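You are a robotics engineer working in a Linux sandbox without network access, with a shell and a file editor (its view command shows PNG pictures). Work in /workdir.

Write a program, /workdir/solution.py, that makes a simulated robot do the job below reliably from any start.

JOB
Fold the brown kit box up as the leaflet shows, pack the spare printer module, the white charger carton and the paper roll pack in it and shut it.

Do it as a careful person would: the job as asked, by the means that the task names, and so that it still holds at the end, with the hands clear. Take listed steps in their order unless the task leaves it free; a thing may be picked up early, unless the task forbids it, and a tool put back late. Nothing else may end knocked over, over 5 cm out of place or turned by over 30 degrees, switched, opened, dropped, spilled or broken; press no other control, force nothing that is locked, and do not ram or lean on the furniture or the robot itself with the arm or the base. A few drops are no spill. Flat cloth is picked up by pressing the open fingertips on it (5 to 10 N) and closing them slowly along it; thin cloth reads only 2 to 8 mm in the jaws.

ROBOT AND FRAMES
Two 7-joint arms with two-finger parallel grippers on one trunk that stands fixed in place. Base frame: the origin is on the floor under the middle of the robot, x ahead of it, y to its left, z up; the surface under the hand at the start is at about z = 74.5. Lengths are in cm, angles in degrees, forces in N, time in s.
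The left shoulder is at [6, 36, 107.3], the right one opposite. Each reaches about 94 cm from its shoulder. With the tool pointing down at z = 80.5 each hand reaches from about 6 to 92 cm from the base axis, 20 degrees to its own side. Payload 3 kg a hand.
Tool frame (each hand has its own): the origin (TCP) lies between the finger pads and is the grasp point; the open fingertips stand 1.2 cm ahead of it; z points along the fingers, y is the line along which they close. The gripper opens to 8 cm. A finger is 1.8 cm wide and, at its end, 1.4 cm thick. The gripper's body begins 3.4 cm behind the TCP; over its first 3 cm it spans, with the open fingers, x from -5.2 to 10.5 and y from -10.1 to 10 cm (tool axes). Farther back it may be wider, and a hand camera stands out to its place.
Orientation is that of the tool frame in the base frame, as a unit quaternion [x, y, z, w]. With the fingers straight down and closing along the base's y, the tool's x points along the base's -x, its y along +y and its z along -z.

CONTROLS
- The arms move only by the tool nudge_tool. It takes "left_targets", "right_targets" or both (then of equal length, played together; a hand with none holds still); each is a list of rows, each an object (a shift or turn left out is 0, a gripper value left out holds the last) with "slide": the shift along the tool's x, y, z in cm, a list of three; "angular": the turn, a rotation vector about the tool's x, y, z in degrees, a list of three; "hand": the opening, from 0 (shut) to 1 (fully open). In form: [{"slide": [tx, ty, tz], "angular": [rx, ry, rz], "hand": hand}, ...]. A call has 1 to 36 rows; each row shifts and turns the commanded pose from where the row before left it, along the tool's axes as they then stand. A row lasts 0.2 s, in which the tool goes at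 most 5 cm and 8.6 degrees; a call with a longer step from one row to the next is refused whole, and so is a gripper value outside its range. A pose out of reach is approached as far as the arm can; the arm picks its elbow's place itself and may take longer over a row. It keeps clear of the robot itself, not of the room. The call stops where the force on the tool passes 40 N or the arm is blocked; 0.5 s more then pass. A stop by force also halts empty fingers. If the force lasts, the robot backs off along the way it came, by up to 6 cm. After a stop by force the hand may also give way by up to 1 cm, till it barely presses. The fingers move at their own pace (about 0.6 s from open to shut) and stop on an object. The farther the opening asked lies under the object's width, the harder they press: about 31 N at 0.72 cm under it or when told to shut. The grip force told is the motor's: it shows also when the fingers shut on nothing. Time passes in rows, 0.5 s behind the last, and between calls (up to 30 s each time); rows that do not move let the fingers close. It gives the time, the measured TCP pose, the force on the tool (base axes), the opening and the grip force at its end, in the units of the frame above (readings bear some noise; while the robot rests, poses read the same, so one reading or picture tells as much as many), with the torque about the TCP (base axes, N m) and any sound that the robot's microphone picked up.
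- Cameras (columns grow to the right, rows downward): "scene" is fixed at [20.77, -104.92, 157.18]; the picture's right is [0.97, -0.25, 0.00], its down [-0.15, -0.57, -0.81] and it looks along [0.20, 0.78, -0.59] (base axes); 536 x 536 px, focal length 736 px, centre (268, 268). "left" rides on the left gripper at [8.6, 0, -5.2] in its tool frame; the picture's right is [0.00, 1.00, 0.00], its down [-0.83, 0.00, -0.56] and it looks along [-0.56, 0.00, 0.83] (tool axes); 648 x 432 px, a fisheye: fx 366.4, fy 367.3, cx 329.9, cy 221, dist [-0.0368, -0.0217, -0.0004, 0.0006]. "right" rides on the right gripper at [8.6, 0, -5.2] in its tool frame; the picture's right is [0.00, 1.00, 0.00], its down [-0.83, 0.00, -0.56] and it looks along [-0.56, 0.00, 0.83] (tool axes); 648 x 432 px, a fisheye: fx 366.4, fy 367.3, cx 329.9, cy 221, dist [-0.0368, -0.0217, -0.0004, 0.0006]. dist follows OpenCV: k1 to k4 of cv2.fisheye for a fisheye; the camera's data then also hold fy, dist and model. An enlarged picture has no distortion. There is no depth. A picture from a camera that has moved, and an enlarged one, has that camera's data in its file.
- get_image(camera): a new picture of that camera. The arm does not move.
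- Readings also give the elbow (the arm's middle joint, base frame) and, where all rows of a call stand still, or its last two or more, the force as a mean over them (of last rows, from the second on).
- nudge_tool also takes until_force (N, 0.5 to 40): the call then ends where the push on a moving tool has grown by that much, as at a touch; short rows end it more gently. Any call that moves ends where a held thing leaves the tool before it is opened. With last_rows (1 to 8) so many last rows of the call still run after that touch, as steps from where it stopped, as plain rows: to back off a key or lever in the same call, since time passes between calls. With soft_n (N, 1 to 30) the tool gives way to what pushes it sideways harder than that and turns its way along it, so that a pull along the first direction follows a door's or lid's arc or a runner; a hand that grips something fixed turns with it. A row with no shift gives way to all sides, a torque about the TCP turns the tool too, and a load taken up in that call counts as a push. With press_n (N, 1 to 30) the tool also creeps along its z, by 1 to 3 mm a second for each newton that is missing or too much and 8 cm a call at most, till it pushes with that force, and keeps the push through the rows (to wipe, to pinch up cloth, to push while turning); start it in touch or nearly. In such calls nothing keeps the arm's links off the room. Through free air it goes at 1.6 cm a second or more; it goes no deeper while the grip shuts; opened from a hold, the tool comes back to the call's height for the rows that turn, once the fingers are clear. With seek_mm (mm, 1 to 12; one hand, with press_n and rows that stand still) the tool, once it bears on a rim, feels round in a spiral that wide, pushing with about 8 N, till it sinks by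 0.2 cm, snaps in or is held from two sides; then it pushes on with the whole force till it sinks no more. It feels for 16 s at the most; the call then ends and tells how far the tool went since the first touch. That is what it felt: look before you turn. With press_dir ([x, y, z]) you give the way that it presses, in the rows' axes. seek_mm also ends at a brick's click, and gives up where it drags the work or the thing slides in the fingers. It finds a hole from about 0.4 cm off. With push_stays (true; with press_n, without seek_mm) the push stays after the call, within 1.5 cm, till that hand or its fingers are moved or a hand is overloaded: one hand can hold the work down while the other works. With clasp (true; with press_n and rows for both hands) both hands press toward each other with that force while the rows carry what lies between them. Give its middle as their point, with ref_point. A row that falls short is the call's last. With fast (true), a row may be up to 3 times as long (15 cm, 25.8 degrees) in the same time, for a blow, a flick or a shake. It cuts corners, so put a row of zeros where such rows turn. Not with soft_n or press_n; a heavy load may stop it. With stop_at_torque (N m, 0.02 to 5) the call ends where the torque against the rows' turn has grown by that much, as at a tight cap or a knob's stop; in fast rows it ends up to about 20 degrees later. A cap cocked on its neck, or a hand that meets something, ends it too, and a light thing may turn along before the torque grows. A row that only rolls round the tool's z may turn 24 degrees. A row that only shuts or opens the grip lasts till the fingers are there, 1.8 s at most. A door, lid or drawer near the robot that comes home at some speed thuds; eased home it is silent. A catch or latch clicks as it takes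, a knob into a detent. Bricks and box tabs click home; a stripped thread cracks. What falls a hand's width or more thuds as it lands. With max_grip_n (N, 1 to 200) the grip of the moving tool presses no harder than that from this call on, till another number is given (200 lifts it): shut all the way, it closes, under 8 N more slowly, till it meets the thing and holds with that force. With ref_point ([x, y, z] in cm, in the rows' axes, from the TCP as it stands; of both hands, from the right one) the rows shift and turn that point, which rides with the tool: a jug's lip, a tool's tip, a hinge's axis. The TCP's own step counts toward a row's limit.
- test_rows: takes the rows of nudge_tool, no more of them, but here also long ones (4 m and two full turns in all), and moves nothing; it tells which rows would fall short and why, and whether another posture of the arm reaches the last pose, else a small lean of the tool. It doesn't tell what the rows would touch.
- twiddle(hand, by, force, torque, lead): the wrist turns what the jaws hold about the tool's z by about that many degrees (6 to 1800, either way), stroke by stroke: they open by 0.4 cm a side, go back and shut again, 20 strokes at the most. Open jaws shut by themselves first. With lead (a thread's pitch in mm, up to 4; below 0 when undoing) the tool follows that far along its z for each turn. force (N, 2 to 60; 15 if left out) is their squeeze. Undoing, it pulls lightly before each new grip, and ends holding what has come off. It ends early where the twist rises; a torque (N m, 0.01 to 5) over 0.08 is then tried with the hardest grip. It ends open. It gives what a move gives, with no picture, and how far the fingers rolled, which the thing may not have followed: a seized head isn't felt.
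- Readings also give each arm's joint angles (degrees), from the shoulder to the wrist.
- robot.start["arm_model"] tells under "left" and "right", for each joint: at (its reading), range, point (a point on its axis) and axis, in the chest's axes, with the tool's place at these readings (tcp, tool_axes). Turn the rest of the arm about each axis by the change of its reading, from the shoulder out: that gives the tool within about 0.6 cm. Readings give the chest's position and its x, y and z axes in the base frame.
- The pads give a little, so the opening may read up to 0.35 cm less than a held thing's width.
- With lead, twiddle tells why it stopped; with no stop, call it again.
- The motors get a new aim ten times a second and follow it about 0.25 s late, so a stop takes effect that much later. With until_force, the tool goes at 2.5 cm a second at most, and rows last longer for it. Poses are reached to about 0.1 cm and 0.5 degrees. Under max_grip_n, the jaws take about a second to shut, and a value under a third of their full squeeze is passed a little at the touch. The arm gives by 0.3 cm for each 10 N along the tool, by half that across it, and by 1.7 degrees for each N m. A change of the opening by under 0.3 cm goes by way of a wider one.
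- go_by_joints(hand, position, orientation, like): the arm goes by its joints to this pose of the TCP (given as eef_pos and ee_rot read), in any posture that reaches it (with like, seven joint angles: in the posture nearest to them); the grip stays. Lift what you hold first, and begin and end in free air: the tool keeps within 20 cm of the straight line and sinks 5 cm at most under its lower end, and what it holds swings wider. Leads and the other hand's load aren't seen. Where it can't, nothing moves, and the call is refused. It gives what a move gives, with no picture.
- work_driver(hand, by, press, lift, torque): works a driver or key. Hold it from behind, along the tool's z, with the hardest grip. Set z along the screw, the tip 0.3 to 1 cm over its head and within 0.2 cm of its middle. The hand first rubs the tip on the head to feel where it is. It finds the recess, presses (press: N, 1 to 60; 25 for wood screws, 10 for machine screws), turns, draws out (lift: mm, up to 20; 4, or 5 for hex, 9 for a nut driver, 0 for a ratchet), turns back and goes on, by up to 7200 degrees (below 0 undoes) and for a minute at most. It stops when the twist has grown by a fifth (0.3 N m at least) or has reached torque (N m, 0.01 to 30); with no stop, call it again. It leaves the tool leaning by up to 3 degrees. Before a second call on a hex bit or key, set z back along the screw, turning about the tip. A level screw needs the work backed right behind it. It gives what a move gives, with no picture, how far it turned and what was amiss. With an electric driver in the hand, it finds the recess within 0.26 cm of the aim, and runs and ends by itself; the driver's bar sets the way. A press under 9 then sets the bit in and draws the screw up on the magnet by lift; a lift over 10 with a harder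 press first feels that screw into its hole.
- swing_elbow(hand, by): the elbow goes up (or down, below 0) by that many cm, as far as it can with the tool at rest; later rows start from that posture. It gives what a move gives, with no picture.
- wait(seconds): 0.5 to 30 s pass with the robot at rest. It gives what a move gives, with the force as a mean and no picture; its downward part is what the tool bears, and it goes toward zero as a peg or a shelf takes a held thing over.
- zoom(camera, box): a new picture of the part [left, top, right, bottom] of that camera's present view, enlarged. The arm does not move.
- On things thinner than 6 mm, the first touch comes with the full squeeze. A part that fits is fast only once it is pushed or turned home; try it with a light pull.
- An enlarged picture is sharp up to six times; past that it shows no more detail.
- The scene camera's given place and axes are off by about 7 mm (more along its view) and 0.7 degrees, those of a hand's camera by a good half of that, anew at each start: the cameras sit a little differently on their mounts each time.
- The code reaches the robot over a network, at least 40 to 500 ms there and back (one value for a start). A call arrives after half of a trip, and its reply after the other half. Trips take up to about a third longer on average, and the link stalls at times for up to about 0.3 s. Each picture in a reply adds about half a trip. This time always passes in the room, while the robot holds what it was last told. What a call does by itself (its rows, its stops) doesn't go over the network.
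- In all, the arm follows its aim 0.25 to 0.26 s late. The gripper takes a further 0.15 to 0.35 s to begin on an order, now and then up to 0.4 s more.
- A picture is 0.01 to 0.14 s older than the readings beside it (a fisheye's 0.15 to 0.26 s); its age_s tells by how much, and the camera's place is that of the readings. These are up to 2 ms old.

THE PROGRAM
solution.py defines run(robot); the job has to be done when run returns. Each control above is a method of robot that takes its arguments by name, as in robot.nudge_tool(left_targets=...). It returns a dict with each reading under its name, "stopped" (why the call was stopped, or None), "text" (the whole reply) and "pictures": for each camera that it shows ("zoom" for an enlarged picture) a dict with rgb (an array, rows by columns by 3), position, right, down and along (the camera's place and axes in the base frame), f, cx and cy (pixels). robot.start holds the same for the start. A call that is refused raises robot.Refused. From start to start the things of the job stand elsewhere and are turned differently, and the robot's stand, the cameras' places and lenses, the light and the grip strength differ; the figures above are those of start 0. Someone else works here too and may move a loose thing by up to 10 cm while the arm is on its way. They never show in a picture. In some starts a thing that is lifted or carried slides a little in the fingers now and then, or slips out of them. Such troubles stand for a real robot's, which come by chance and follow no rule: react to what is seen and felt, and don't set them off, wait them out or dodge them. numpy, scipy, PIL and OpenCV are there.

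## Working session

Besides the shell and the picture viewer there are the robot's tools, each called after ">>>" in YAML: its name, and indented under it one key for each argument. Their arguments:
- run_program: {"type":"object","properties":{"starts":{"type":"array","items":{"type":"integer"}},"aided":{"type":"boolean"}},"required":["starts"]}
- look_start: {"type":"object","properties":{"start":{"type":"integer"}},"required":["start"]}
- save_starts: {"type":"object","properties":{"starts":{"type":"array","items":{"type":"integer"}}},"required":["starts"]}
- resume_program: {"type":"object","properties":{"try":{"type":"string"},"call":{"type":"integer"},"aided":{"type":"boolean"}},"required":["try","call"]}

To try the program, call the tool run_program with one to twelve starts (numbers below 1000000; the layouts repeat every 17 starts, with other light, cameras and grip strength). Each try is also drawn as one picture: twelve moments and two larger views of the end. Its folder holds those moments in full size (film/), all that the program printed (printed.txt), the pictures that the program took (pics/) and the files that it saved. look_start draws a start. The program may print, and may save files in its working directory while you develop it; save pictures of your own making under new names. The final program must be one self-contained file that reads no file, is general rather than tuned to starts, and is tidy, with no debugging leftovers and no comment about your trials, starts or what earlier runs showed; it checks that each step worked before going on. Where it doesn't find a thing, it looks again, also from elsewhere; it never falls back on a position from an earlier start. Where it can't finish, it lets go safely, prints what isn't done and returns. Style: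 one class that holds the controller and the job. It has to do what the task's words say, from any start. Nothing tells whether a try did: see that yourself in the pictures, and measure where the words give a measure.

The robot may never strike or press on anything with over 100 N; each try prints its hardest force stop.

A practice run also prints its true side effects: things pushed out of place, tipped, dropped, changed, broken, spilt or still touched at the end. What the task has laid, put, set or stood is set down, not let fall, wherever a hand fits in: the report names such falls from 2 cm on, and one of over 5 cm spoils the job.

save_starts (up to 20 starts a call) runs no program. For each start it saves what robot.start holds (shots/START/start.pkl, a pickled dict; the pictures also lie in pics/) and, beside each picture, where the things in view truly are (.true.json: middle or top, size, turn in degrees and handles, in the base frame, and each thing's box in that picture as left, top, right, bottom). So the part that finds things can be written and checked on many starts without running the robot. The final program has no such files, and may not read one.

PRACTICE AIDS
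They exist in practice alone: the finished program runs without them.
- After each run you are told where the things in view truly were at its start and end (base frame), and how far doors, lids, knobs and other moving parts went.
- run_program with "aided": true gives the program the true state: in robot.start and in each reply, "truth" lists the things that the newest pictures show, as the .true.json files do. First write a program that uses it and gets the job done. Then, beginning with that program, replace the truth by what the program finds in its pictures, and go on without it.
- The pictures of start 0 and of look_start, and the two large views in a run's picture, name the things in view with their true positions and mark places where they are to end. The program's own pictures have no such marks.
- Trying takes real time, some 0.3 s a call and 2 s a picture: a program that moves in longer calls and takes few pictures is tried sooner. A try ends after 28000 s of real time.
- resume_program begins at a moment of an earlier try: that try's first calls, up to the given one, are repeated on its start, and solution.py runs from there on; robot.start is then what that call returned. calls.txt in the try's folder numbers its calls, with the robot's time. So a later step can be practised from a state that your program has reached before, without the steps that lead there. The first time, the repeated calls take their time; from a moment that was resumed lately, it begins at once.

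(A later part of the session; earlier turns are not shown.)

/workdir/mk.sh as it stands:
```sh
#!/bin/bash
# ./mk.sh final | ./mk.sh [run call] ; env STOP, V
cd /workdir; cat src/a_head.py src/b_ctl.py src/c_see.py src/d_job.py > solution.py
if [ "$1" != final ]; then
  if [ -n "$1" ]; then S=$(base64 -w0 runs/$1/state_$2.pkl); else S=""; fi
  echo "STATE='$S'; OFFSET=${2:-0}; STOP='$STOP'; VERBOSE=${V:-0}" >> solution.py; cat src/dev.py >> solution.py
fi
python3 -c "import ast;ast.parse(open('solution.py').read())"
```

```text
truly, parts that move: brown kit box left side turns from 90 (shut) to 0 (open) degrees: 0 at the start, 0 to 154 on the way, 90.2 at the end; brown kit box left back ear turns from 90 (shut) to 0 (open) degrees: 0 at the start, -53.9 to 152.3 on the way, 89.5 at the end; brown kit box left front ear turns from 90 (shut) to 0 (open) degrees: -0 at the start, -56.2 to 154 on the way, 89.6 at the end; brown kit box back wall turns from 90 (shut) to 0 (open) degrees: -0 at the start, -7.5 to 90.5 on the way, 87.7 at the end; brown kit box inner wall turns from 90 (shut) to 0 (open) degrees: -0 at the start, -0 to 110.6 on the way, 93.1 at the end; brown kit box left lid wing turns from 90 (shut) to 0 (open) degrees: 0 at the start, 0 to 163.3 on the way, 91.8 at the end; brown kit box front wall turns from 90 (shut) to 0 (open) degrees: -0 at the start, -0 to 90.5 on the way, 89.5 at the end; brown kit box wall top turns from 90 (shut) to 0 (open) degrees: -0 at the start, -0 to 98.2 on the way, 86.1 at the end
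The box is folded, packed and shut.

start 108: the program ran to its end; ended at 1253 s after 537 calls; force stops 0; side effects: none; picture: runs/091_start108/film.png
truly, at the start (base frame, cm): brown kit box middle [43.1, -12.7, 74.6], turned 168.0 degrees; spare printer module middle [67.7, -6.2, 76.1], turned 168.0 degrees; brown kit box inside top [43.1, -12.9, 74.8], turned 168.0 degrees; white charger carton middle [51.5, 12.8, 75.9], turned -51.0 degrees; paper roll pack middle [37.4, 15.2, 76.0], turned -96.0 degrees; brown kit box left back ear middle [52.8, -25.5, 74.6], turned to 0.0 degrees (shut 90.0, open 0.0); brown kit box left side middle [55.0, -15.3, 74.6], turned to 0.0 degrees (shut 90.0, open 0.0); brown kit box left lid wing middle [49.6, -35.4, 74.6], turned to 0.0 degrees (shut 90.0, open 0.0); brown kit box back wall middle [40.9, -23.0, 74.6], turned to -0.0 degrees (shut 90.0, open 0.0); leaflet middle [84.4, -20.2, 87.8], turned -89.0 degrees; brown kit box lid middle [38.7, -32.7, 74.6], turned to -0.0 degrees (shut 90.0, open 0.0); brown kit box left front ear middle [57.3, -5.1, 74.6], turned to -0.0 degrees (shut 90.0, open 0.0); marker pen middle [86.8, 12.0, 75.4], turned 160.0 degrees; brown kit box front wall middle [45.3, -2.5, 74.6], turned to -0.0 degrees (shut 90.0, open 0.0); brown kit box lid flap middle [36.7, -42.0, 74.6], turned to 0.0 degrees (shut 90.0, open 0.0); brown kit box wall top middle [46.0, 0.3, 74.6], turned to -0.0 degrees (shut 90.0, open 0.0)
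truly, at the end (base frame, cm): brown kit box middle [50.6, -1.7, 74.6], turned 178.0 degrees; spare printer module middle [45.6, -0.4, 76.4], turned 175.0 degrees; brown kit box inside top [50.6, -1.9, 74.8], turned 178.0 degrees; white charger carton middle [50.3, -6.5, 76.2], turned -2.0 degrees; paper roll pack middle [55.9, -0.6, 76.3], turned -91.0 degrees; brown kit box lid flap middle [49.6, -28.9, 82.3], turned to 56.0 degrees (shut 90.0, open 0.0); brown kit box wall top middle [50.9, 5.8, 79.8], turned to 87.9 degrees (shut 90.0, open 0.0); brown kit box front wall middle [50.9, 6.2, 77.2], turned to 89.4 degrees (shut 90.0, open 0.0); brown kit box inner wall middle [50.9, 5.5, 77.3], turned to 91.3 degrees (shut 90.0, open 0.0); brown kit box right lid wing middle [40.8, -20.9, 79.4], turned to 92.6 degrees (shut 90.0, open 0.0); brown kit box lid middle [49.9, -21.6, 77.4], turned to 22.1 degrees (shut 90.0, open 0.0); brown kit box left front ear middle [57.6, 5.6, 77.2], turned to 89.6 degrees (shut 90.0, open 0.0); brown kit box left lid wing middle [59.1, -21.5, 79.4], turned to 89.8 degrees (shut 90.0, open 0.0); brown kit box right side middle [40.9, -1.4, 77.2], turned to 89.2 degrees (shut 90.0, open 0.0); long card divider middle [49.8, -80.5, 77.0], turned 0.0 degrees; brown kit box left side middle [60.3, -2.1, 77.2], turned to 89.5 degrees (shut 90.0, open 0.0)
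truly, parts that move: brown kit box left back ear turns from 90 (shut) to 0 (open) degrees: 0 at the start, -49.5 to 147.5 on the way, 82.2 at the end; brown kit box left side turns from 90 (shut) to 0 (open) degrees: 0 at the start, 0 to 152.1 on the way, 89.5 at the end; brown kit box left lid wing turns from 90 (shut) to 0 (open) degrees: 0 at the start, 0 to 160.2 on the way, 89.8 at the end; brown kit box back wall turns from 90 (shut) to 0 (open) degrees: -0 at the start, -8.6 to 14.9 on the way, -0 at the end; brown kit box lid turns from 90 (shut) to 0 (open) degrees: -0 at the start, -0.6 to 118 on the way, 22.1 at the end; brown kit box left front ear turns from 90 (shut) to 0 (open) degrees: -0 at the start, -49.6 to 152.9 on the way, 89.6 at the end; brown kit box front wall turns from 90 (shut) to 0 (open) degrees: -0 at the start, -0 to 90.5 on the way, 89.4 at the end; brown kit box lid flap turns from 90 (shut) to 0 (open) degrees: 0 at the start, -12.4 to 109.2 on the way, 56 at the end
fold the back wall: did not take
fold the back wall: did not take
pack the charger carton: the charger carton is no longer where it was seen
shut the lid: the lid is not seen leaning over the tray
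shut the lid: the lid is not seen leaning over the tray
shut the lid: the lid is not seen leaning over the tray
shut the lid: the lid is not seen leaning over the tray
shut the lid: the lid is not seen leaning over the tray
Not done: shut the lid.

start 109: the program ran to its end; ended at 900 s after 381 calls; force stops 3, the hardest at 40 N; side effects: none; picture: runs/091_start109/film.png
truly, at the start (base frame, cm): brown kit box middle [55.0, -20.4, 74.6], turned 153.0 degrees; spare printer module middle [61.0, 24.9, 76.1], turned 99.0 degrees; brown kit box inside top [54.9, -20.6, 74.8], turned 153.0 degrees; white charger carton middle [54.7, 6.5, 75.9], turned 115.0 degrees; paper roll pack middle [44.6, 7.9, 76.0], turned 88.0 degrees; brown kit box back wall middle [50.1, -29.7, 74.6], turned to -0.0 degrees (shut 90.0, open 0.0); brown kit box left back ear middle [61.0, -35.3, 74.6], turned to 0.0 degrees (shut 90.0, open 0.0); brown kit box lid middle [45.6, -38.5, 74.6], turned to -0.0 degrees (shut 90.0, open 0.0); brown kit box left side middle [65.8, -26.0, 74.6], turned to 0.0 degrees (shut 90.0, open 0.0); brown kit box left lid wing middle [55.3, -44.0, 74.6], turned to 0.0 degrees (shut 90.0, open 0.0); brown kit box right back ear middle [39.3, -24.0, 74.6], turned to 0.0 degrees (shut 90.0, open 0.0); brown kit box right side middle [44.1, -14.8, 74.6], turned to 0.0 degrees (shut 90.0, open 0.0); brown kit box right lid wing middle [35.5, -33.7, 74.6], turned to 0.0 degrees (shut 90.0, open 0.0); brown kit box front wall middle [59.8, -11.1, 74.6], turned to -0.0 degrees (shut 90.0, open 0.0); brown kit box lid flap middle [41.2, -47.0, 74.6], turned to 0.0 degrees (shut 90.0, open 0.0); brown kit box left front ear middle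 [70.6, -16.7, 74.6], turned to -0.0 degrees (shut 90.0, open 0.0)
truly, at the end (base frame, cm): brown kit box middle [49.9, -1.8, 74.6], turned 177.0 degrees; spare printer module middle [45.5, -0.2, 76.4], turned 176.0 degrees; brown kit box inside top [49.9, -1.9, 74.8], turned 177.0 degrees; brown kit box wall top middle [50.4, 5.8, 79.8], turned to 83.4 degrees (shut 90.0, open 0.0); brown kit box front wall middle [50.4, 6.1, 77.2], turned to 89.5 degrees (shut 90.0, open 0.0); brown kit box inner wall middle [50.3, 5.4, 77.3], turned to 95.7 degrees (shut 90.0, open 0.0); brown kit box lid flap middle [50.3, 5.0, 77.3], turned to 85.9 degrees (shut 90.0, open 0.0); long card divider middle [54.8, -75.5, 77.0], turned 0.0 degrees; brown kit box lid middle [49.9, -2.5, 79.6], turned to 93.8 degrees (shut 90.0, open 0.0); brown kit box right side middle [40.3, -1.2, 77.2], turned to 91.0 degrees (shut 90.0, open 0.0); brown kit box right lid wing middle [40.8, -1.7, 77.6], turned to 94.2 degrees (shut 90.0, open 0.0); short card divider middle [54.8, -80.0, 77.0], turned 0.0 degrees; divider holder middle [54.8, -80.0, 75.4], turned -90.0 degrees; brown kit box left side middle [59.6, -2.3, 77.2], turned to 89.5 degrees (shut 90.0, open 0.0); brown kit box back wall middle [49.4, -9.8, 77.2], turned to 87.6 degrees (shut 90.0, open 0.0); short card divider middle [54.8, -84.5, 77.0], turned 0.0 degrees
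truly, parts that move: brown kit box back wall turns from 90 (shut) to 0 (open) degrees: -0 at the start, -8.5 to 90.5 on the way, 87.6 at the end; brown kit box left back ear turns from 90 (shut) to 0 (open) degrees: 0 at the start, -49 to 146.9 on the way, 89.6 at the end; brown kit box lid turns from 90 (shut) to 0 (open) degrees: -0 at the start, -0.6 to 93.8 on the way, 93.8 at the end; brown kit box left side turns from 90 (shut) to 0 (open) degrees: 0 at the start, 0 to 152.2 on the way, 89.5 at the end; brown kit box left lid wing turns from 90 (shut) to 0 (open) degrees: 0 at the start, 0 to 166.4 on the way, 93.5 at the end; brown kit box right back ear turns from 90 (shut) to 0 (open) degrees: 0 at the start, -56.8 to 154.7 on the way, 89.5 at the end; brown kit box right side turns from 90 (shut) to 0 (open) degrees: 0 at the start, -0.5 to 154.2 on the way, 91 at the end; brown kit box right lid wing turns from 90 (shut) to 0 (open) degrees: 0 at the start, 0 to 166.9 on the way, 94.2 at the end
fold the far wing: stopped in row 2 (left hand): the force on the tool passed its limit at 40 N (the readings are from after the stop); the commanded pose is now the measured one
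The box is folded, packed and shut.

start 110: the program ran to its end; ended at 1259 s after 551 calls; force stops 0; side effects: none; picture: runs/091_start110/film.png
truly, at the start (base frame, cm): brown kit box middle [52.4, -18.3, 74.6], turned 161.0 degrees; spare printer module middle [75.4, 2.8, 76.1], turned -22.0 degrees; brown kit box inside top [52.4, -18.4, 74.8], turned 161.0 degrees; white charger carton middle [57.1, 8.4, 75.9], turned -5.0 degrees; paper roll pack middle [46.5, 18.2, 76.0], turned 124.0 degrees; brown kit box left back ear middle [60.7, -32.0, 74.6], turned to 0.0 degrees (shut 90.0, open 0.0); leaflet middle [81.8, -28.6, 87.8], turned -104.0 degrees; brown kit box left lid wing middle [56.4, -41.5, 74.6], turned to 0.0 degrees (shut 90.0, open 0.0); brown kit box left side middle [64.0, -22.2, 74.6], turned to 0.0 degrees (shut 90.0, open 0.0); brown kit box back wall middle [49.1, -28.2, 74.6], turned to -0.0 degrees (shut 90.0, open 0.0); brown kit box lid middle [45.9, -37.6, 74.6], turned to 0.0 degrees (shut 90.0, open 0.0); brown kit box left front ear middle [67.4, -12.2, 74.6], turned to -0.0 degrees (shut 90.0, open 0.0); brown kit box lid flap middle [42.9, -46.6, 74.6], turned to 0.0 degrees (shut 90.0, open 0.0); brown kit box right back ear middle [37.6, -24.2, 74.6], turned to 0.0 degrees (shut 90.0, open 0.0); brown kit box front wall middle [55.8, -8.3, 74.6], turned to -0.0 degrees (shut 90.0, open 0.0); brown kit box right lid wing middle [35.2, -34.3, 74.6], turned to 0.0 degrees (shut 90.0, open 0.0)
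truly, at the end (base frame, cm): brown kit box middle [50.1, 0.3, 74.6], turned 178.0 degrees; spare printer module middle [44.7, 2.4, 76.4], turned -4.0 degrees; brown kit box wall top middle [50.3, 7.9, 79.8], turned to 85.3 degrees (shut 90.0, open 0.0); brown kit box front wall middle [50.3, 8.2, 77.2], turned to 89.5 degrees (shut 90.0, open 0.0); brown kit box inner wall middle [50.3, 7.5, 77.3], turned to 93.9 degrees (shut 90.0, open 0.0); brown kit box right side middle [40.4, 0.5, 77.2], turned to 89.0 degrees (shut 90.0, open 0.0); brown kit box lid flap middle [49.9, -7.7, 94.0], turned to 65.7 degrees (shut 90.0, open 0.0); long card divider middle [49.8, -80.5, 77.0], turned 0.0 degrees; brown kit box right lid wing middle [40.6, -8.1, 86.1], turned to 89.9 degrees (shut 90.0, open 0.0); brown kit box lid middle [49.8, -10.3, 86.0], turned to 44.3 degrees (shut 90.0, open 0.0); brown kit box right back ear middle [43.0, -7.3, 77.3], turned to 86.3 degrees (shut 90.0, open 0.0); short card divider middle [49.8, -85.0, 77.0], turned 0.0 degrees
truly, parts that move: brown kit box left back ear turns from 90 (shut) to 0 (open) degrees: 0 at the start, -52.8 to 148.6 on the way, 86.4 at the end; brown kit box left lid wing turns from 90 (shut) to 0 (open) degrees: 0 at the start, 0 to 163.9 on the way, 90.7 at the end; brown kit box left side turns from 90 (shut) to 0 (open) degrees: 0 at the start, 0 to 153 on the way, 89.1 at the end; brown kit box back wall turns from 90 (shut) to 0 (open) degrees: -0 at the start, -8.7 to 90.5 on the way, 50.4 at the end; brown kit box lid turns from 90 (shut) to 0 (open) degrees: 0 at the start, -0.5 to 75.6 on the way, 44.3 at the end; brown kit box left front ear turns from 90 (shut) to 0 (open) degrees: -0 at the start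, -52.9 to 155.6 on the way, 89.6 at the end; brown kit box lid flap turns from 90 (shut) to 0 (open) degrees: 0 at the start, 0 to 113.8 on the way, 65.7 at the end; brown kit box right back ear turns from 90 (shut) to 0 (open) degrees: 0 at the start, -38.3 to 147.8 on the way, 86.3 at the end
pack the charger carton: the charger carton is no longer where it was seen
shut the lid: the flap does not go in behind the front wall
shut the lid: the flap does not go in behind the front wall
shut the lid: the flap does not go in behind the front wall
shut the lid: the flap does not go in behind the front wall
shut the lid: the flap does not go in behind the front wall
Not done: shut the lid.

start 111: the program ran to its end; ended at 877 s after 371 calls; force stops 0; side effects: none; picture: runs/091_start111/film.png
truly, at the start (base frame, cm): brown kit box middle [44.1, -21.1, 74.6], turned -180.0 degrees; spare printer module middle [61.7, 18.9, 76.1], turned -98.0 degrees; brown kit box inside top [44.1, -21.2, 74.8], turned -180.0 degrees; white charger carton middle [56.8, 3.1, 75.9], turned 105.0 degrees; paper roll pack middle [48.2, 13.7, 76.0], turned 115.0 degrees; brown kit box left back ear middle [56.3, -31.5, 74.6], turned to 0.0 degrees (shut 90.0, open 0.0); brown kit box back wall middle [44.1, -31.5, 74.6], turned to -0.0 degrees (shut 90.0, open 0.0); brown kit box left lid wing middle [55.3, -41.8, 74.6], turned to 0.0 degrees (shut 90.0, open 0.0); brown kit box lid middle [44.1, -41.5, 74.6], turned to 0.0 degrees (shut 90.0, open 0.0); brown kit box left side middle [56.4, -21.1, 74.6], turned to 0.0 degrees (shut 90.0, open 0.0); brown kit box lid flap middle [44.1, -51.0, 74.6], turned to 0.0 degrees (shut 90.0, open 0.0); brown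 kit box right back ear middle [31.9, -31.5, 74.6], turned to 0.0 degrees (shut 90.0, open 0.0); brown kit box right lid wing middle [33.0, -41.8, 74.6], turned to 0.0 degrees (shut 90.0, open 0.0); brown kit box inner wall middle [44.1, -4.9, 74.6], turned to -0.0 degrees (shut 90.0, open 0.0); brown kit box right side middle [31.9, -21.1, 74.6], turned to 0.0 degrees (shut 90.0, open 0.0); brown kit box left front ear middle [56.3, -10.6, 74.6], turned to -0.0 degrees (shut 90.0, open 0.0)
truly, at the end (base frame, cm): brown kit box middle [50.3, -1.3, 74.6], turned 177.0 degrees; spare printer module middle [45.5, 0.1, 76.4], turned 177.0 degrees; brown kit box wall top middle [50.7, 6.3, 79.8], turned to 83.3 degrees (shut 90.0, open 0.0); brown kit box front wall middle [50.8, 6.6, 77.2], turned to 89.5 degrees (shut 90.0, open 0.0); brown kit box inner wall middle [50.7, 5.9, 77.3], turned to 95.8 degrees (shut 90.0, open 0.0); brown kit box lid flap middle [50.7, 5.4, 77.1], turned to 85.4 degrees (shut 90.0, open 0.0); brown kit box right side middle [40.7, -0.8, 77.2], turned to 89.8 degrees (shut 90.0, open 0.0); brown kit box lid middle [50.3, -2.0, 79.5], turned to 94.4 degrees (shut 90.0, open 0.0); brown kit box right lid wing middle [41.2, -1.3, 77.5], turned to 91.3 degrees (shut 90.0, open 0.0); long card divider middle [49.8, -80.5, 77.0], turned 0.0 degrees; brown kit box left side middle [60.0, -1.8, 77.2], turned to 89.6 degrees (shut 90.0, open 0.0); short card divider middle [49.8, -85.0, 77.0], turned 0.0 degrees
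truly, parts that move: brown kit box left back ear turns from 90 (shut) to 0 (open) degrees: 0 at the start, -53.6 to 147.8 on the way, 89.6 at the end; brown kit box back wall turns from 90 (shut) to 0 (open) degrees: -0 at the start, -7.8 to 90.5 on the way, 87.6 at the end; brown kit box left lid wing turns from 90 (shut) to 0 (open) degrees: 0 at the start, 0 to 163.6 on the way, 91.8 at the end; brown kit box lid turns from 90 (shut) to 0 (open) degrees: 0 at the start, -0.6 to 94.4 on the way, 94.4 at the end; brown kit box left side turns from 90 (shut) to 0 (open) degrees: 0 at the start, 0 to 153.6 on the way, 89.6 at the end; brown kit box lid flap turns from 90 (shut) to 0 (open) degrees: 0 at the start, 0 to 119 on the way, 85.4 at the end; brown kit box right back ear turns from 90 (shut) to 0 (open) degrees: 0 at the start, -48.3 to 155.7 on the way, 89.5 at the end; brown kit box right lid wing turns from 90 (shut) to 0 (open) degrees: 0 at the start, 0 to 162.4 on the way, 91.3 at the end
The box is folded, packed and shut.

start 112: the program ran to its end; ended at 867 s after 373 calls; force stops 0; side effects: none; picture: runs/091_start112/film.png
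truly, at the start (base frame, cm): brown kit box middle [38.9, -19.4, 74.6], turned 170.0 degrees; spare printer module middle [40.9, 14.5, 76.1], turned -178.0 degrees; brown kit box inside top [38.9, -19.5, 74.8], turned 170.0 degrees; white charger carton middle [68.3, 12.7, 75.9], turned -122.0 degrees; paper roll pack middle [34.3, 4.5, 76.0], turned 163.0 degrees; brown kit box left back ear middle [49.0, -31.8, 74.6], turned to 0.0 degrees (shut 90.0, open 0.0); brown kit box back wall middle [37.0, -29.7, 74.6], turned to -0.0 degrees (shut 90.0, open 0.0); brown kit box left side middle [50.9, -21.6, 74.6], turned to 0.0 degrees (shut 90.0, open 0.0); brown kit box left lid wing middle [46.2, -41.8, 74.6], turned to 0.0 degrees (shut 90.0, open 0.0); brown kit box lid middle [35.2, -39.5, 74.6], turned to -0.0 degrees (shut 90.0, open 0.0); marker pen middle [81.8, 17.0, 75.4], turned 160.0 degrees; brown kit box left front ear middle [52.8, -11.2, 74.6], turned to -0.0 degrees (shut 90.0, open 0.0); brown kit box front wall middle [40.8, -9.1, 74.6], turned to -0.0 degrees (shut 90.0, open 0.0); brown kit box right back ear middle [25.0, -27.5, 74.6], turned to 0.0 degrees (shut 90.0, open 0.0); brown kit box right side middle [26.9, -17.2, 74.6], turned to 0.0 degrees (shut 90.0, open 0.0); brown kit box wall top middle [41.3, -6.2, 74.6], turned to -0.0 degrees (shut 90.0, open 0.0)
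truly, at the end (base frame, cm): brown kit box middle [50.3, -1.6, 74.6], turned 177.0 degrees; spare printer module middle [45.5, -0.2, 76.4], turned 177.0 degrees; brown kit box wall top middle [50.7, 6.0, 79.8], turned to 84.4 degrees (shut 90.0, open 0.0); brown kit box front wall middle [50.8, 6.3, 77.2], turned to 89.5 degrees (shut 90.0, open 0.0); brown kit box inner wall middle [50.7, 5.6, 77.3], turned to 94.8 degrees (shut 90.0, open 0.0); brown kit box lid flap middle [50.7, 5.2, 77.1], turned to 85.3 degrees (shut 90.0, open 0.0); long card divider middle [44.8, -75.5, 77.0], turned 0.0 degrees; brown kit box right side middle [40.7, -1.0, 77.2], turned to 90.2 degrees (shut 90.0, open 0.0); brown kit box lid middle [50.3, -2.3, 79.5], turned to 94.4 degrees (shut 90.0, open 0.0); brown kit box right lid wing middle [41.2, -1.5, 77.5], turned to 92.2 degrees (shut 90.0, open 0.0); short card divider middle [44.8, -80.0, 77.0], turned 0.0 degrees; divider holder middle [44.8, -80.0, 75.4], turned -90.0 degrees; brown kit box left side middle [60.0, -2.1, 77.2], turned to 89.6 degrees (shut 90.0, open 0.0); short card divider middle [44.8, -84.5, 77.0], turned 0.0 degrees; leaflet middle [77.8, -23.0, 87.8], turned -99.0 degrees
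truly, parts that move: brown kit box left back ear turns from 90 (shut) to 0 (open) degrees: 0 at the start, -47.3 to 148.7 on the way, 89.6 at the end; brown kit box back wall turns from 90 (shut) to 0 (open) degrees: -0 at the start, -7.3 to 90.5 on the way, 87.6 at the end; brown kit box left side turns from 90 (shut) to 0 (open) degrees: 0 at the start, 0 to 151.7 on the way, 89.6 at the end; brown kit box left lid wing turns from 90 (shut) to 0 (open) degrees: 0 at the start, 0 to 162.4 on the way, 91.2 at the end; brown kit box lid turns from 90 (shut) to 0 (open) degrees: -0 at the start, -0.5 to 94.4 on the way, 94.4 at the end; brown kit box left front ear turns from 90 (shut) to 0 (open) degrees: -0 at the start, -48.2 to 152.2 on the way, 89.6 at the end; brown kit box front wall turns from 90 (shut) to 0 (open) degrees: -0 at the start, -0 to 90.5 on the way, 89.5 at the end; brown kit box right back ear turns from 90 (shut) to 0 (open) degrees: 0 at the start, -52.7 to 153.3 on the way, 89.5 at the end
The box is folded, packed and shut.

start 113: the program ran to its end; ended at 835 s after 369 calls; force stops 0; side effects: none; picture: runs/091_start113/film.png
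truly, at the start (base frame, cm): brown kit box middle [55.3, -18.0, 74.6], turned 152.0 degrees; spare printer module middle [79.8, 5.6, 76.1], turned -58.0 degrees; brown kit box inside top [55.2, -18.1, 74.8], turned 152.0 degrees; white charger carton middle [51.5, 10.4, 75.9], turned 99.0 degrees; paper roll pack middle [48.8, 21.8, 76.0], turned 40.0 degrees; brown kit box right front ear middle [49.4, -3.0, 74.6], turned to -0.0 degrees (shut 90.0, open 0.0); brown kit box right side middle [44.5, -12.3, 74.6], turned to 0.0 degrees (shut 90.0, open 0.0); brown kit box front wall middle [60.1, -8.7, 74.6], turned to -0.0 degrees (shut 90.0, open 0.0); brown kit box back wall middle [50.4, -27.2, 74.6], turned to -0.0 degrees (shut 90.0, open 0.0); brown kit box inner wall middle [62.8, -3.6, 74.6], turned to -0.0 degrees (shut 90.0, open 0.0); brown kit box wall top middle [61.5, -6.1, 74.6], turned to -0.0 degrees (shut 90.0, open 0.0); brown kit box right back ear middle [39.6, -21.5, 74.6], turned to 0.0 degrees (shut 90.0, open 0.0); brown kit box left side middle [66.1, -23.6, 74.6], turned to 0.0 degrees (shut 90.0, open 0.0); brown kit box left back ear middle [61.3, -32.9, 74.6], turned to 0.0 degrees (shut 90.0, open 0.0); brown kit box left front ear middle [71.0, -14.3, 74.6], turned to -0.0 degrees (shut 90.0, open 0.0); brown kit box lid middle [45.8, -36.1, 74.6], turned to -0.0 degrees (shut 90.0, open 0.0)
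truly, at the end (base frame, cm): brown kit box middle [49.8, -1.6, 74.6], turned 177.0 degrees; spare printer module middle [45.1, -0.5, 76.4], turned -4.0 degrees; brown kit box wall top middle [50.2, 6.0, 79.8], turned to 90.2 degrees (shut 90.0, open 0.0); brown kit box right front ear middle [43.5, 6.4, 77.2], turned to 89.6 degrees (shut 90.0, open 0.0); brown kit box front wall middle [50.2, 6.3, 77.2], turned to 89.4 degrees (shut 90.0, open 0.0); brown kit box inner wall middle [50.2, 5.6, 77.2], turned to 89.0 degrees (shut 90.0, open 0.0); brown kit box lid flap middle [50.2, 5.2, 77.0], turned to 85.0 degrees (shut 90.0, open 0.0); long card divider middle [54.8, -75.5, 77.0], turned 0.0 degrees; brown kit box right side middle [40.1, -1.0, 77.2], turned to 89.9 degrees (shut 90.0, open 0.0); brown kit box lid middle [49.7, -2.3, 79.4], turned to 94.7 degrees (shut 90.0, open 0.0); brown kit box right lid wing middle [40.7, -1.5, 77.5], turned to 92.2 degrees (shut 90.0, open 0.0); short card divider middle [54.8, -80.0, 77.0], turned 0.0 degrees; divider holder middle [54.8, -80.0, 75.4], turned -90.0 degrees; brown kit box left side middle [59.4, -2.2, 77.2], turned to 90.2 degrees (shut 90.0, open 0.0); short card divider middle [54.8, -84.5, 77.0], turned 0.0 degrees
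truly, parts that move: brown kit box right front ear turns from 90 (shut) to 0 (open) degrees: -0 at the start, -51.5 to 153.5 on the way, 89.6 at the end; brown kit box right side turns from 90 (shut) to 0 (open) degrees: 0 at the start, -0.3 to 152.8 on the way, 89.9 at the end; brown kit box front wall turns from 90 (shut) to 0 (open) degrees: -0 at the start, -0 to 90.6 on the way, 89.4 at the end; brown kit box back wall turns from 90 (shut) to 0 (open) degrees: -0 at the start, -6.8 to 90.5 on the way, 87.7 at the end; brown kit box inner wall turns from 90 (shut) to 0 (open) degrees: -0 at the start, -0 to 110.2 on the way, 89 at the end; brown kit box wall top turns from 90 (shut) to 0 (open) degrees: -0 at the start, -0 to 98.2 on the way, 90.2 at the end; brown kit box right back ear turns from 90 (shut) to 0 (open) degrees: 0 at the start, -52.3 to 151.4 on the way, 89.5 at the end; brown kit box left side turns from 90 (shut) to 0 (open) degrees: 0 at the start, 0 to 152.8 on the way, 90.2 at the end
The box is folded, packed and shut.
```

View /workdir/runs/091_start105/film.png

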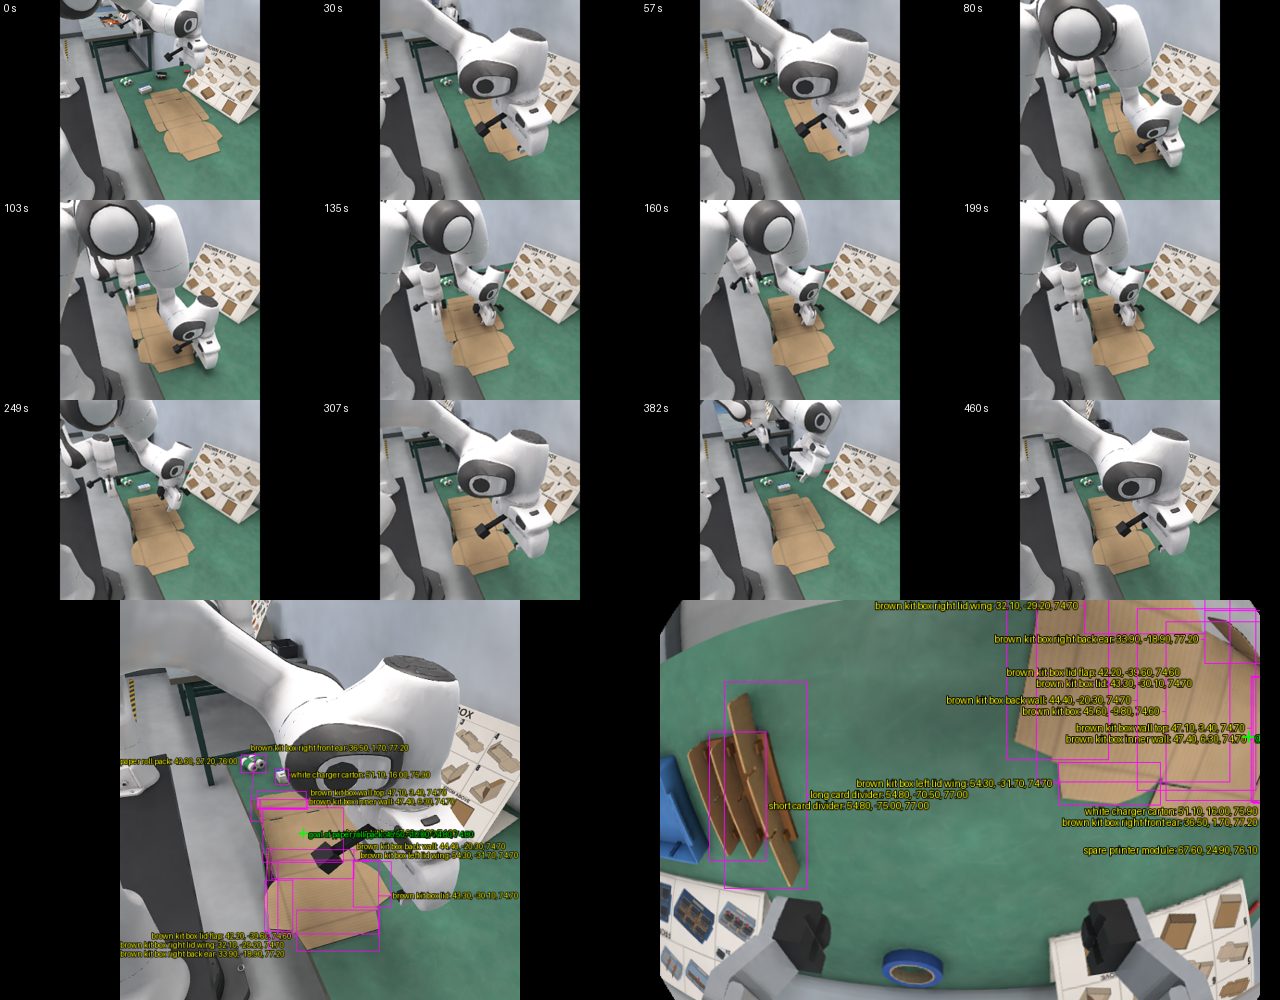

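```bash
cd /workdir; ls runs/091_start105/pics | tr '\n' ' '; grep -n get_image runs/091_start105/calls.txt | tr '\n' ';'
```

```text
000_left.json 000_left.png 000_right.json 000_right.png 000_scene.json 000_scene.png 002_right.json 002_right.png 003_left.json 003_left.png 006_right.json 006_right.png 008_right.json 008_right.png 012_left.json 012_left.png 014_left.json 014_left.png 017_left.json 017_left.png 019_left.json 019_left.png 023_left.json 023_left.png 038_left.json 038_left.png 052_right.json 052_right.png 067_right.json 067_right.png 095_right.json 095_right.png 132_right.json 132_right.png 168_right.json 168_right.png 203_right.json 203_right.png 237_right.json 237_right.png 2:2 3.4 s get_image;3:3 4.2 s get_image;5:5 9.0 s get_image;7:7 13.6 s get_image;9:9 20.6 s get_image;11:11 25.1 s get_image;13:13 30.6 s get_image;15:15 34.7 s get_image;18:18 39.4 s get_image;29:29 62.4 s get_image;39:39 86.5 s get_image;50:50 112.8 s get_image;71:71 171.3 s get_image;102:102 242.1 s get_image;133:133 313.0 s get_image;164:164 384.9 s get_image;195:195 456.2 s get_image;
```

View /workdir/runs/091_start105/pics/095_right.png

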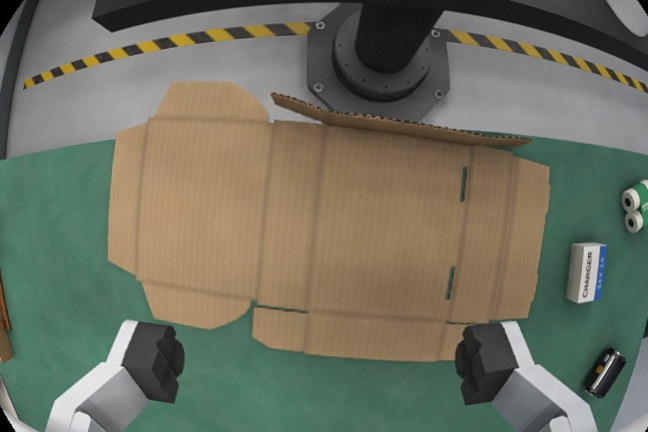

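```bash
cd /workdir; cat t_loc.py; cat t_find.py | head -40; cat x.sh; cat runs/091_start105/pics/095_right.json
```

```text
import glob,json,re,pickle
exec(open('t_see.py').read().split("if __name__")[0])
class FakeRobot:
    def get_image(s,camera): return {'pictures':{camera:s.p}}
d='runs/068_start7'
st=sorted(glob.glob(d+'/state_*.pkl'),key=lambda f:int(re.findall(r'\d+',f)[-1]))[-1]
ims=[]
for f in sorted(glob.glob(d+'/pics/*_right.png'))[-8:]:
    k=new(); k.__dict__.update(pickle.load(open(st,'rb'))[0]); k.robot=FakeRobot(); k.robot.p=load(f); k.reply={'right_opening':8}
    k.place=np.array([50.12,-1.91,-4.25]); k.folds.update({'back wall':89.,'lid':60.})
    shot=k.shoot('right',placed((0,-7,0),k.place)); t=time.time()
    ok=k.locate(shot,'back wall','lid','flap')
    print(f,ok,k.place,'%.2f'%k.fit_box([shot],k.place,k.folds)[3],[round(k.folds[n]) for n in ('back wall','lid','flap')],'%.1f'%(time.time()-t))
    im=PAL[shot.classes].copy(); cv2.drawContours(im,cv2.findContours(k.silhouette(shot,k.place,k.folds),0,1)[0],-1,(0,0,255),1); ims.append(cv2.hconcat([cv2.resize(im,(256,256),interpolation=cv2.INTER_AREA),cv2.resize(k.robot.p['rgb'][...,::-1].copy(),(384,256))]))
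cv2.imwrite('pics/v.png',cv2.vconcat([cv2.hconcat([ims[a],ims[b]]) for a,b in ((1,2),(3,7))]))
import glob,json,re,sys,pickle,os,types
def build(d):
    ns={}; exec(''.join(open(f'{d}/{f}.py').read() for f in ('a_head','b_ctl','c_see','d_job')),ns); return ns
import numpy as np, cv2
np.set_printoptions(suppress=True,precision=2,linewidth=200)
def load(f):
    p=json.load(open(f[:-4]+'.json')); p={k:(np.array(v) if isinstance(v,list) else v) for k,v in p.items()}; p['rgb']=cv2.imread(f)[...,::-1]; return p
NS=[build(d) for d in sys.argv[2:]]
errs=[[] for _ in NS]
for d in sorted(sum((glob.glob(f'runs/{r}_start*') for r in sys.argv[1].split(',')),[])):
    pics=[f for f in sorted(glob.glob(d+'/pics/*.png')) if '/000' not in f]
    states=sorted(glob.glob(d+'/state_*.pkl'),key=lambda f:int(f.split('_')[-1][:-4]))
    if len(states)<3: continue
    st=pickle.load(open(states[1],'rb'))[0]
    k=-1; last=''; prev=''
    for l in open(d+'/log.txt'):
        if l.startswith('#'):
            if 'shoot:' in l: k+=1; last=prev
            elif 'look:' in l: prev=l
        m=re.match(r'   find (.*?) (\[.*?\]|None) true \[\(\[(.*?)\], (.*?), (\d+)\)',l)
        if not m or not pics[k].endswith('left.png'): continue
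        name=m[1]; t=np.array([*map(float,m[3].split(',')[:2]),float(m[4])]); close='look_for' not in last
        if m[2]=='None' or np.linalg.norm(np.array(m[2][1:-1].split(),float)[:2]-t[:2])>1.5: continue
        p=load(pics[k]); out=[]
        for ns,e in zip(NS,errs):
            J=ns['KitBoxPacker'].__new__(ns['KitBoxPacker']); J.__dict__.update(st); J.reply={'left_opening':8}
            J.robot=types.SimpleNamespace(get_image=lambda camera:{'pictures':{'left':p}})
            s=J.shoot('left',t if close else (52,14),24 if close else 40)
            r=J.find_thing(s,name,near=t if close else None,floor=.28*('pack:' in last or 'stow:' in last))
            x=np.full(3,99.) if r is None else np.array([*(r-t)[:2],(r[2]-t[2]+90*(name=='paper roll pack')+90)%180-90])
            e.append((close,*x)); out.append(x)
        if np.any(np.abs(out[0]-out[-1])>(.3,.3,4)): print(pics[k],name,close,*out)
for e in errs:
    e=np.array(e)
    for c in (0,1):
        x=np.abs(e[e[:,0]==c,1:]); print('close' if c else 'far',len(x),np.median(x,0),np.percentile(x,95,axis=0),x.max(0))
#!/bin/bash
# ./x.sh RUN CALL file : dev build whose job is the function exp(job) of the file
./mk.sh $1 $2; cat $3 >> solution.py; cat >> solution.py <<'F'
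def run(robot):
    global FIRST
    spy=Spy(robot); job=spy.owner=Dev(spy)
    state,FIRST=pickle.loads(base64.b64decode(STATE)); job.__dict__.update(state)
    exp(job)
F
{"position": [41.28, -16.94, 112.35], "right": [0.0029, 1.0, 0.0015], "down": [0.997, -0.003, 0.0777], "along": [0.0777, 0.0012, -0.997], "f": 366.4, "cx": 329.9, "cy": 221.0, "fy": 367.3, "dist": [-0.0368, -0.0217, -0.0004, 0.0006], "model": "fisheye", "age_s": 0.172}
```

View /workdir/runs/091_start108/film.png

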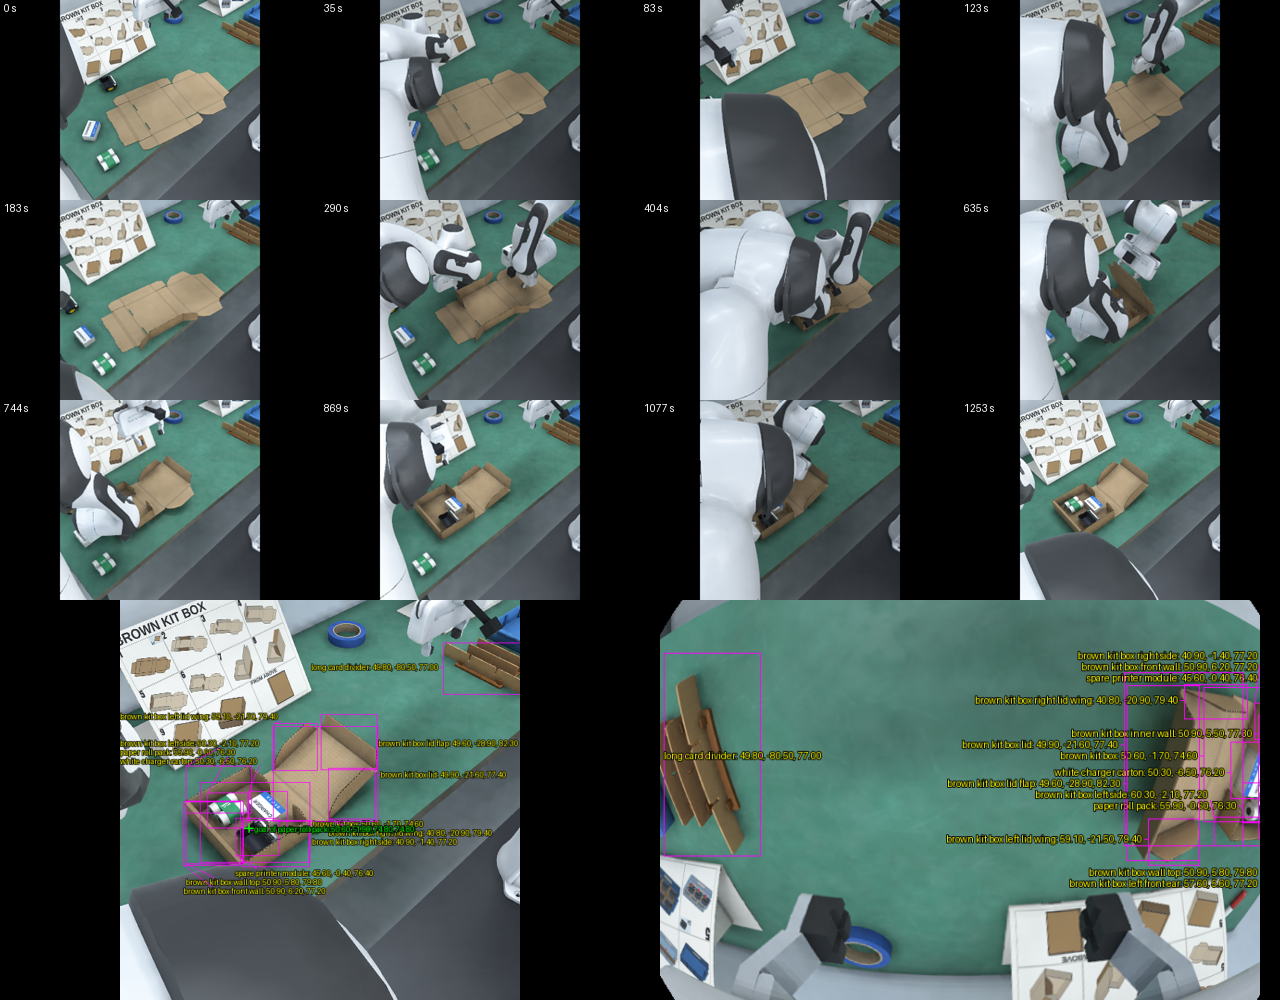

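View /workdir/runs/091_start110/film.png

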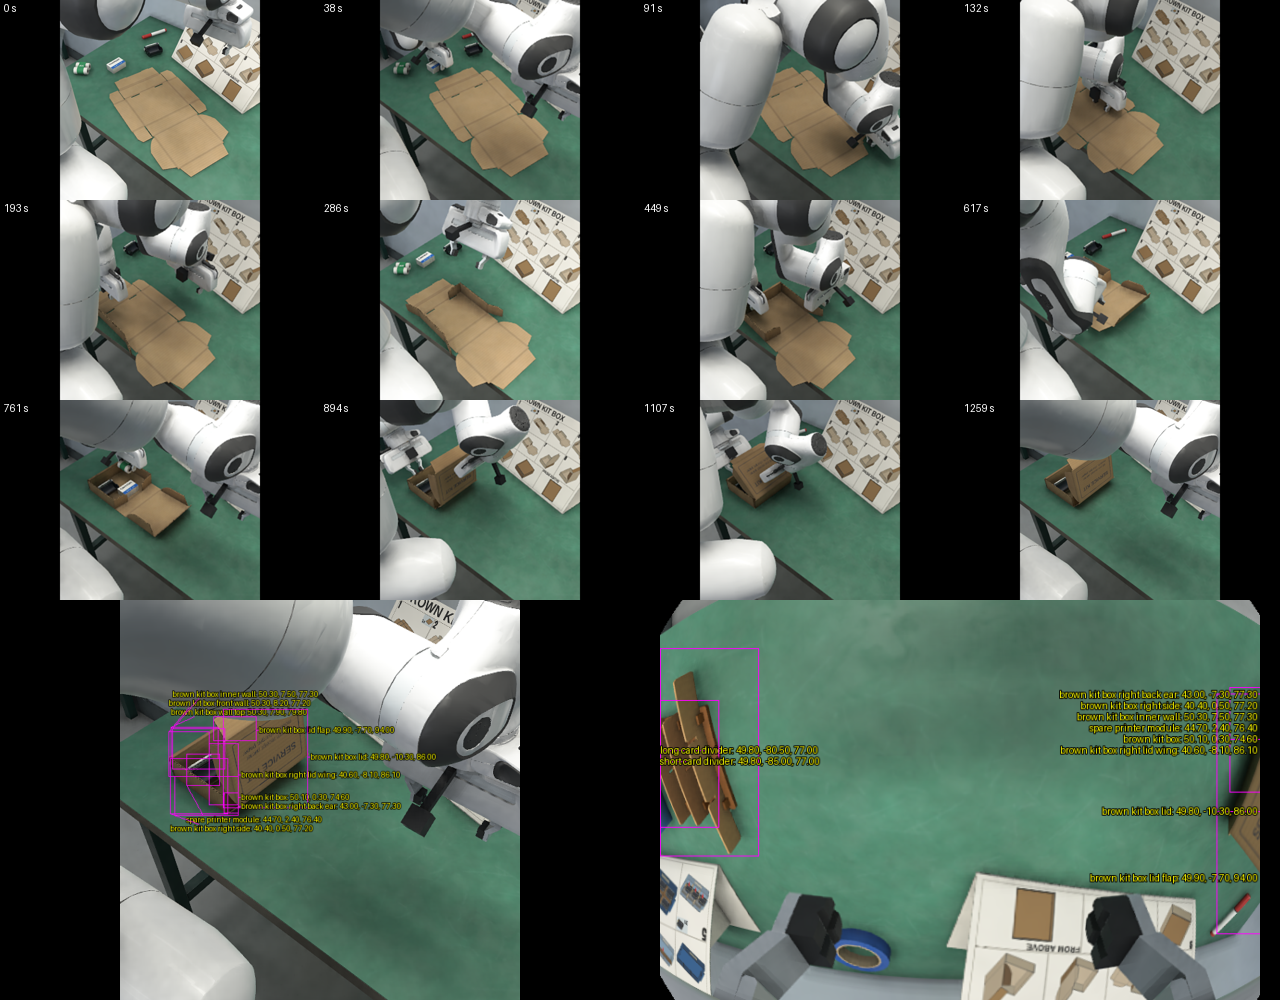

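```bash
cd /workdir; for s in 108 110; do grep get_image runs/091_start$s/calls.txt | awk '{printf "%s(%s) ",$1,$2}'; echo; ls runs/091_start$s/pics | grep png | tr '\n' ' '; echo; done; cat bw.sh; grep -n "== " runs/086_start51/log.txt
```

```text
2(2.8) 3(3.0) 5(6.9) 8(11.9) 10(18.0) 13(23.0) 15(27.4) 17(29.8) 19(32.8) 22(36.1) 33(56.9) 35(60.0) 38(63.5) 49(82.9) 51(86.1) 54(90.4) 65(110.8) 74(128.0) 95(179.8) 102(195.3) 131(256.6) 148(301.0) 165(340.7) 198(412.4) 209(441.8) 220(471.5) 225(478.5) 244(540.1) 266(604.2) 288(669.0) 306(710.0) 311(717.2) 322(741.9) 337(781.6) 342(789.8) 344(793.8) 347(797.1) 358(818.6) 360(822.0) 363(825.5) 368(835.2) 370(839.2) 372(842.2) 374(844.4) 377(848.0) 388(868.8) 390(872.2) 393(875.7) 404(897.0) 406(901.1) 425(956.7) 430(968.4) 432(971.0) 451(1026.2) 456(1037.7) 458(1040.3) 477(1095.7) 483(1109.1) 485(1111.8) 504(1166.9) 509(1178.2) 511(1180.9) 530(1236.2) 536(1249.3) 
000_left.png 000_right.png 000_scene.png 002_right.png 003_left.png 006_right.png 009_right.png 013_left.png 016_left.png 019_left.png 022_left.png 024_left.png 028_left.png 043_left.png 045_left.png 049_left.png 063_left.png 065_left.png 069_left.png 083_left.png 094_right.png 120_right.png 129_right.png 163_right.png 182_right.png 201_right.png 238_right.png 250_right.png 262_right.png 268_right.png 289_right.png 313_right.png 337_right.png 356_right.png 361_right.png 372_right.png 388_right.png 394_right.png 396_left.png 399_left.png 410_left.png 412_left.png 416_left.png 421_right.png 423_left.png 425_left.png 427_left.png 430_left.png 442_left.png 444_left.png 447_left.png 458_left.png 460_right.png 480_left.png 486_right.png 488_right.png 508_left.png 513_right.png 515_right.png 535_left.png 541_right.png 543_right.png 563_left.png 568_right.png 570_right.png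 590_left.png 596_right.png 
2(3.0) 3(3.2) 5(7.3) 8(12.8) 10(19.1) 13(24.5) 15(29.3) 17(32.7) 20(36.6) 31(56.1) 33(60.4) 36(64.0) 48(85.7) 60(110.6) 84(167.2) 91(183.1) 114(240.2) 131(286.4) 148(327.6) 182(402.6) 193(433.1) 204(463.5) 209(470.9) 228(532.6) 246(574.9) 251(582.6) 263(609.3) 278(650.5) 283(659.6) 285(663.8) 288(667.7) 299(689.2) 301(692.7) 304(696.4) 309(706.5) 311(710.7) 313(713.9) 315(716.2) 318(720.1) 329(742.1) 331(745.7) 334(750.4) 345(772.0) 347(776.4) 366(833.7) 385(871.6) 387(874.4) 406(927.6) 427(968.3) 429(971.2) 448(1024.4) 467(1062.5) 469(1065.4) 488(1118.3) 508(1157.5) 510(1160.4) 529(1213.6) 550(1254.0) 
000_left.png 000_right.png 000_scene.png 002_right.png 003_left.png 006_right.png 010_right.png 013_left.png 017_left.png 019_left.png 022_left.png 025_left.png 039_left.png 042_left.png 045_left.png 061_left.png 077_right.png 108_right.png 116_right.png 143_right.png 163_right.png 182_right.png 220_right.png 232_right.png 244_right.png 249_right.png 271_right.png 290_right.png 295_right.png 308_right.png 325_right.png 330_right.png 332_left.png 335_left.png 347_left.png 349_left.png 352_left.png 357_right.png 359_left.png 361_left.png 363_left.png 366_left.png 378_left.png 380_left.png 383_left.png 395_left.png 397_right.png 417_left.png 437_right.png 439_right.png 459_left.png 481_right.png 483_right.png 503_left.png 523_right.png 525_right.png 545_left.png 565_right.png 567_right.png 587_left.png 609_right.png 
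#!/bin/bash
awk '/== fold the back wall/{f=1} /== fold the far wing/{f=0} f' runs/$1*/log.txt | sed -e 's/ \(fw\|iw\|lfe\|rfe\|ls\|rs\|wt\|lbe\|rbe\)=-\?[0-9]*//g; s/:[0-9]*<[^ ]*//' | grep "tip_tray\|approach\|push_lid\|raise_b\|TROUB\|the back wall" | cut -c1-150
1:== find the blank at 0
18:== clear the work area at 13
47:== fold the near side at 32
71:== fold the far side at 53
105:== fold the far front ear at 83
135:== fold the near front ear at 109
165:== fold and lock the front wall at 135
201:== fold the near back ear at 168
215:== fold the far back ear at 179
229:== fold the back wall at 190
257:== fold the far wing at 214
277:== fold the flap at 231
297:== fold the near wing at 247
315:== pack the printer module at 262
344:== pack the charger carton at 284
366:== pack the paper roll pack at 300
388:== shut the lid at 316
```

```bash
cd /workdir; python3 - <<'EOF'
import cv2
a=[cv2.imread(f'runs/091_start108/pics/{n}.png') for n in ('262_right','268_right','289_right','313_right')]
cv2.imwrite('pics/v.png',cv2.vconcat([cv2.hconcat(a[:2]),cv2.hconcat(a[2:])]))
a=[cv2.imread(f'runs/091_start110/pics/{n}.png') for n in ('395_left','397_right','417_left','437_right')]
cv2.imwrite('pics/v2.png',cv2.vconcat([cv2.hconcat(a[:2]),cv2.hconcat(a[2:])]))
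EOF
./mk.sh
```

```text
(no output)
```

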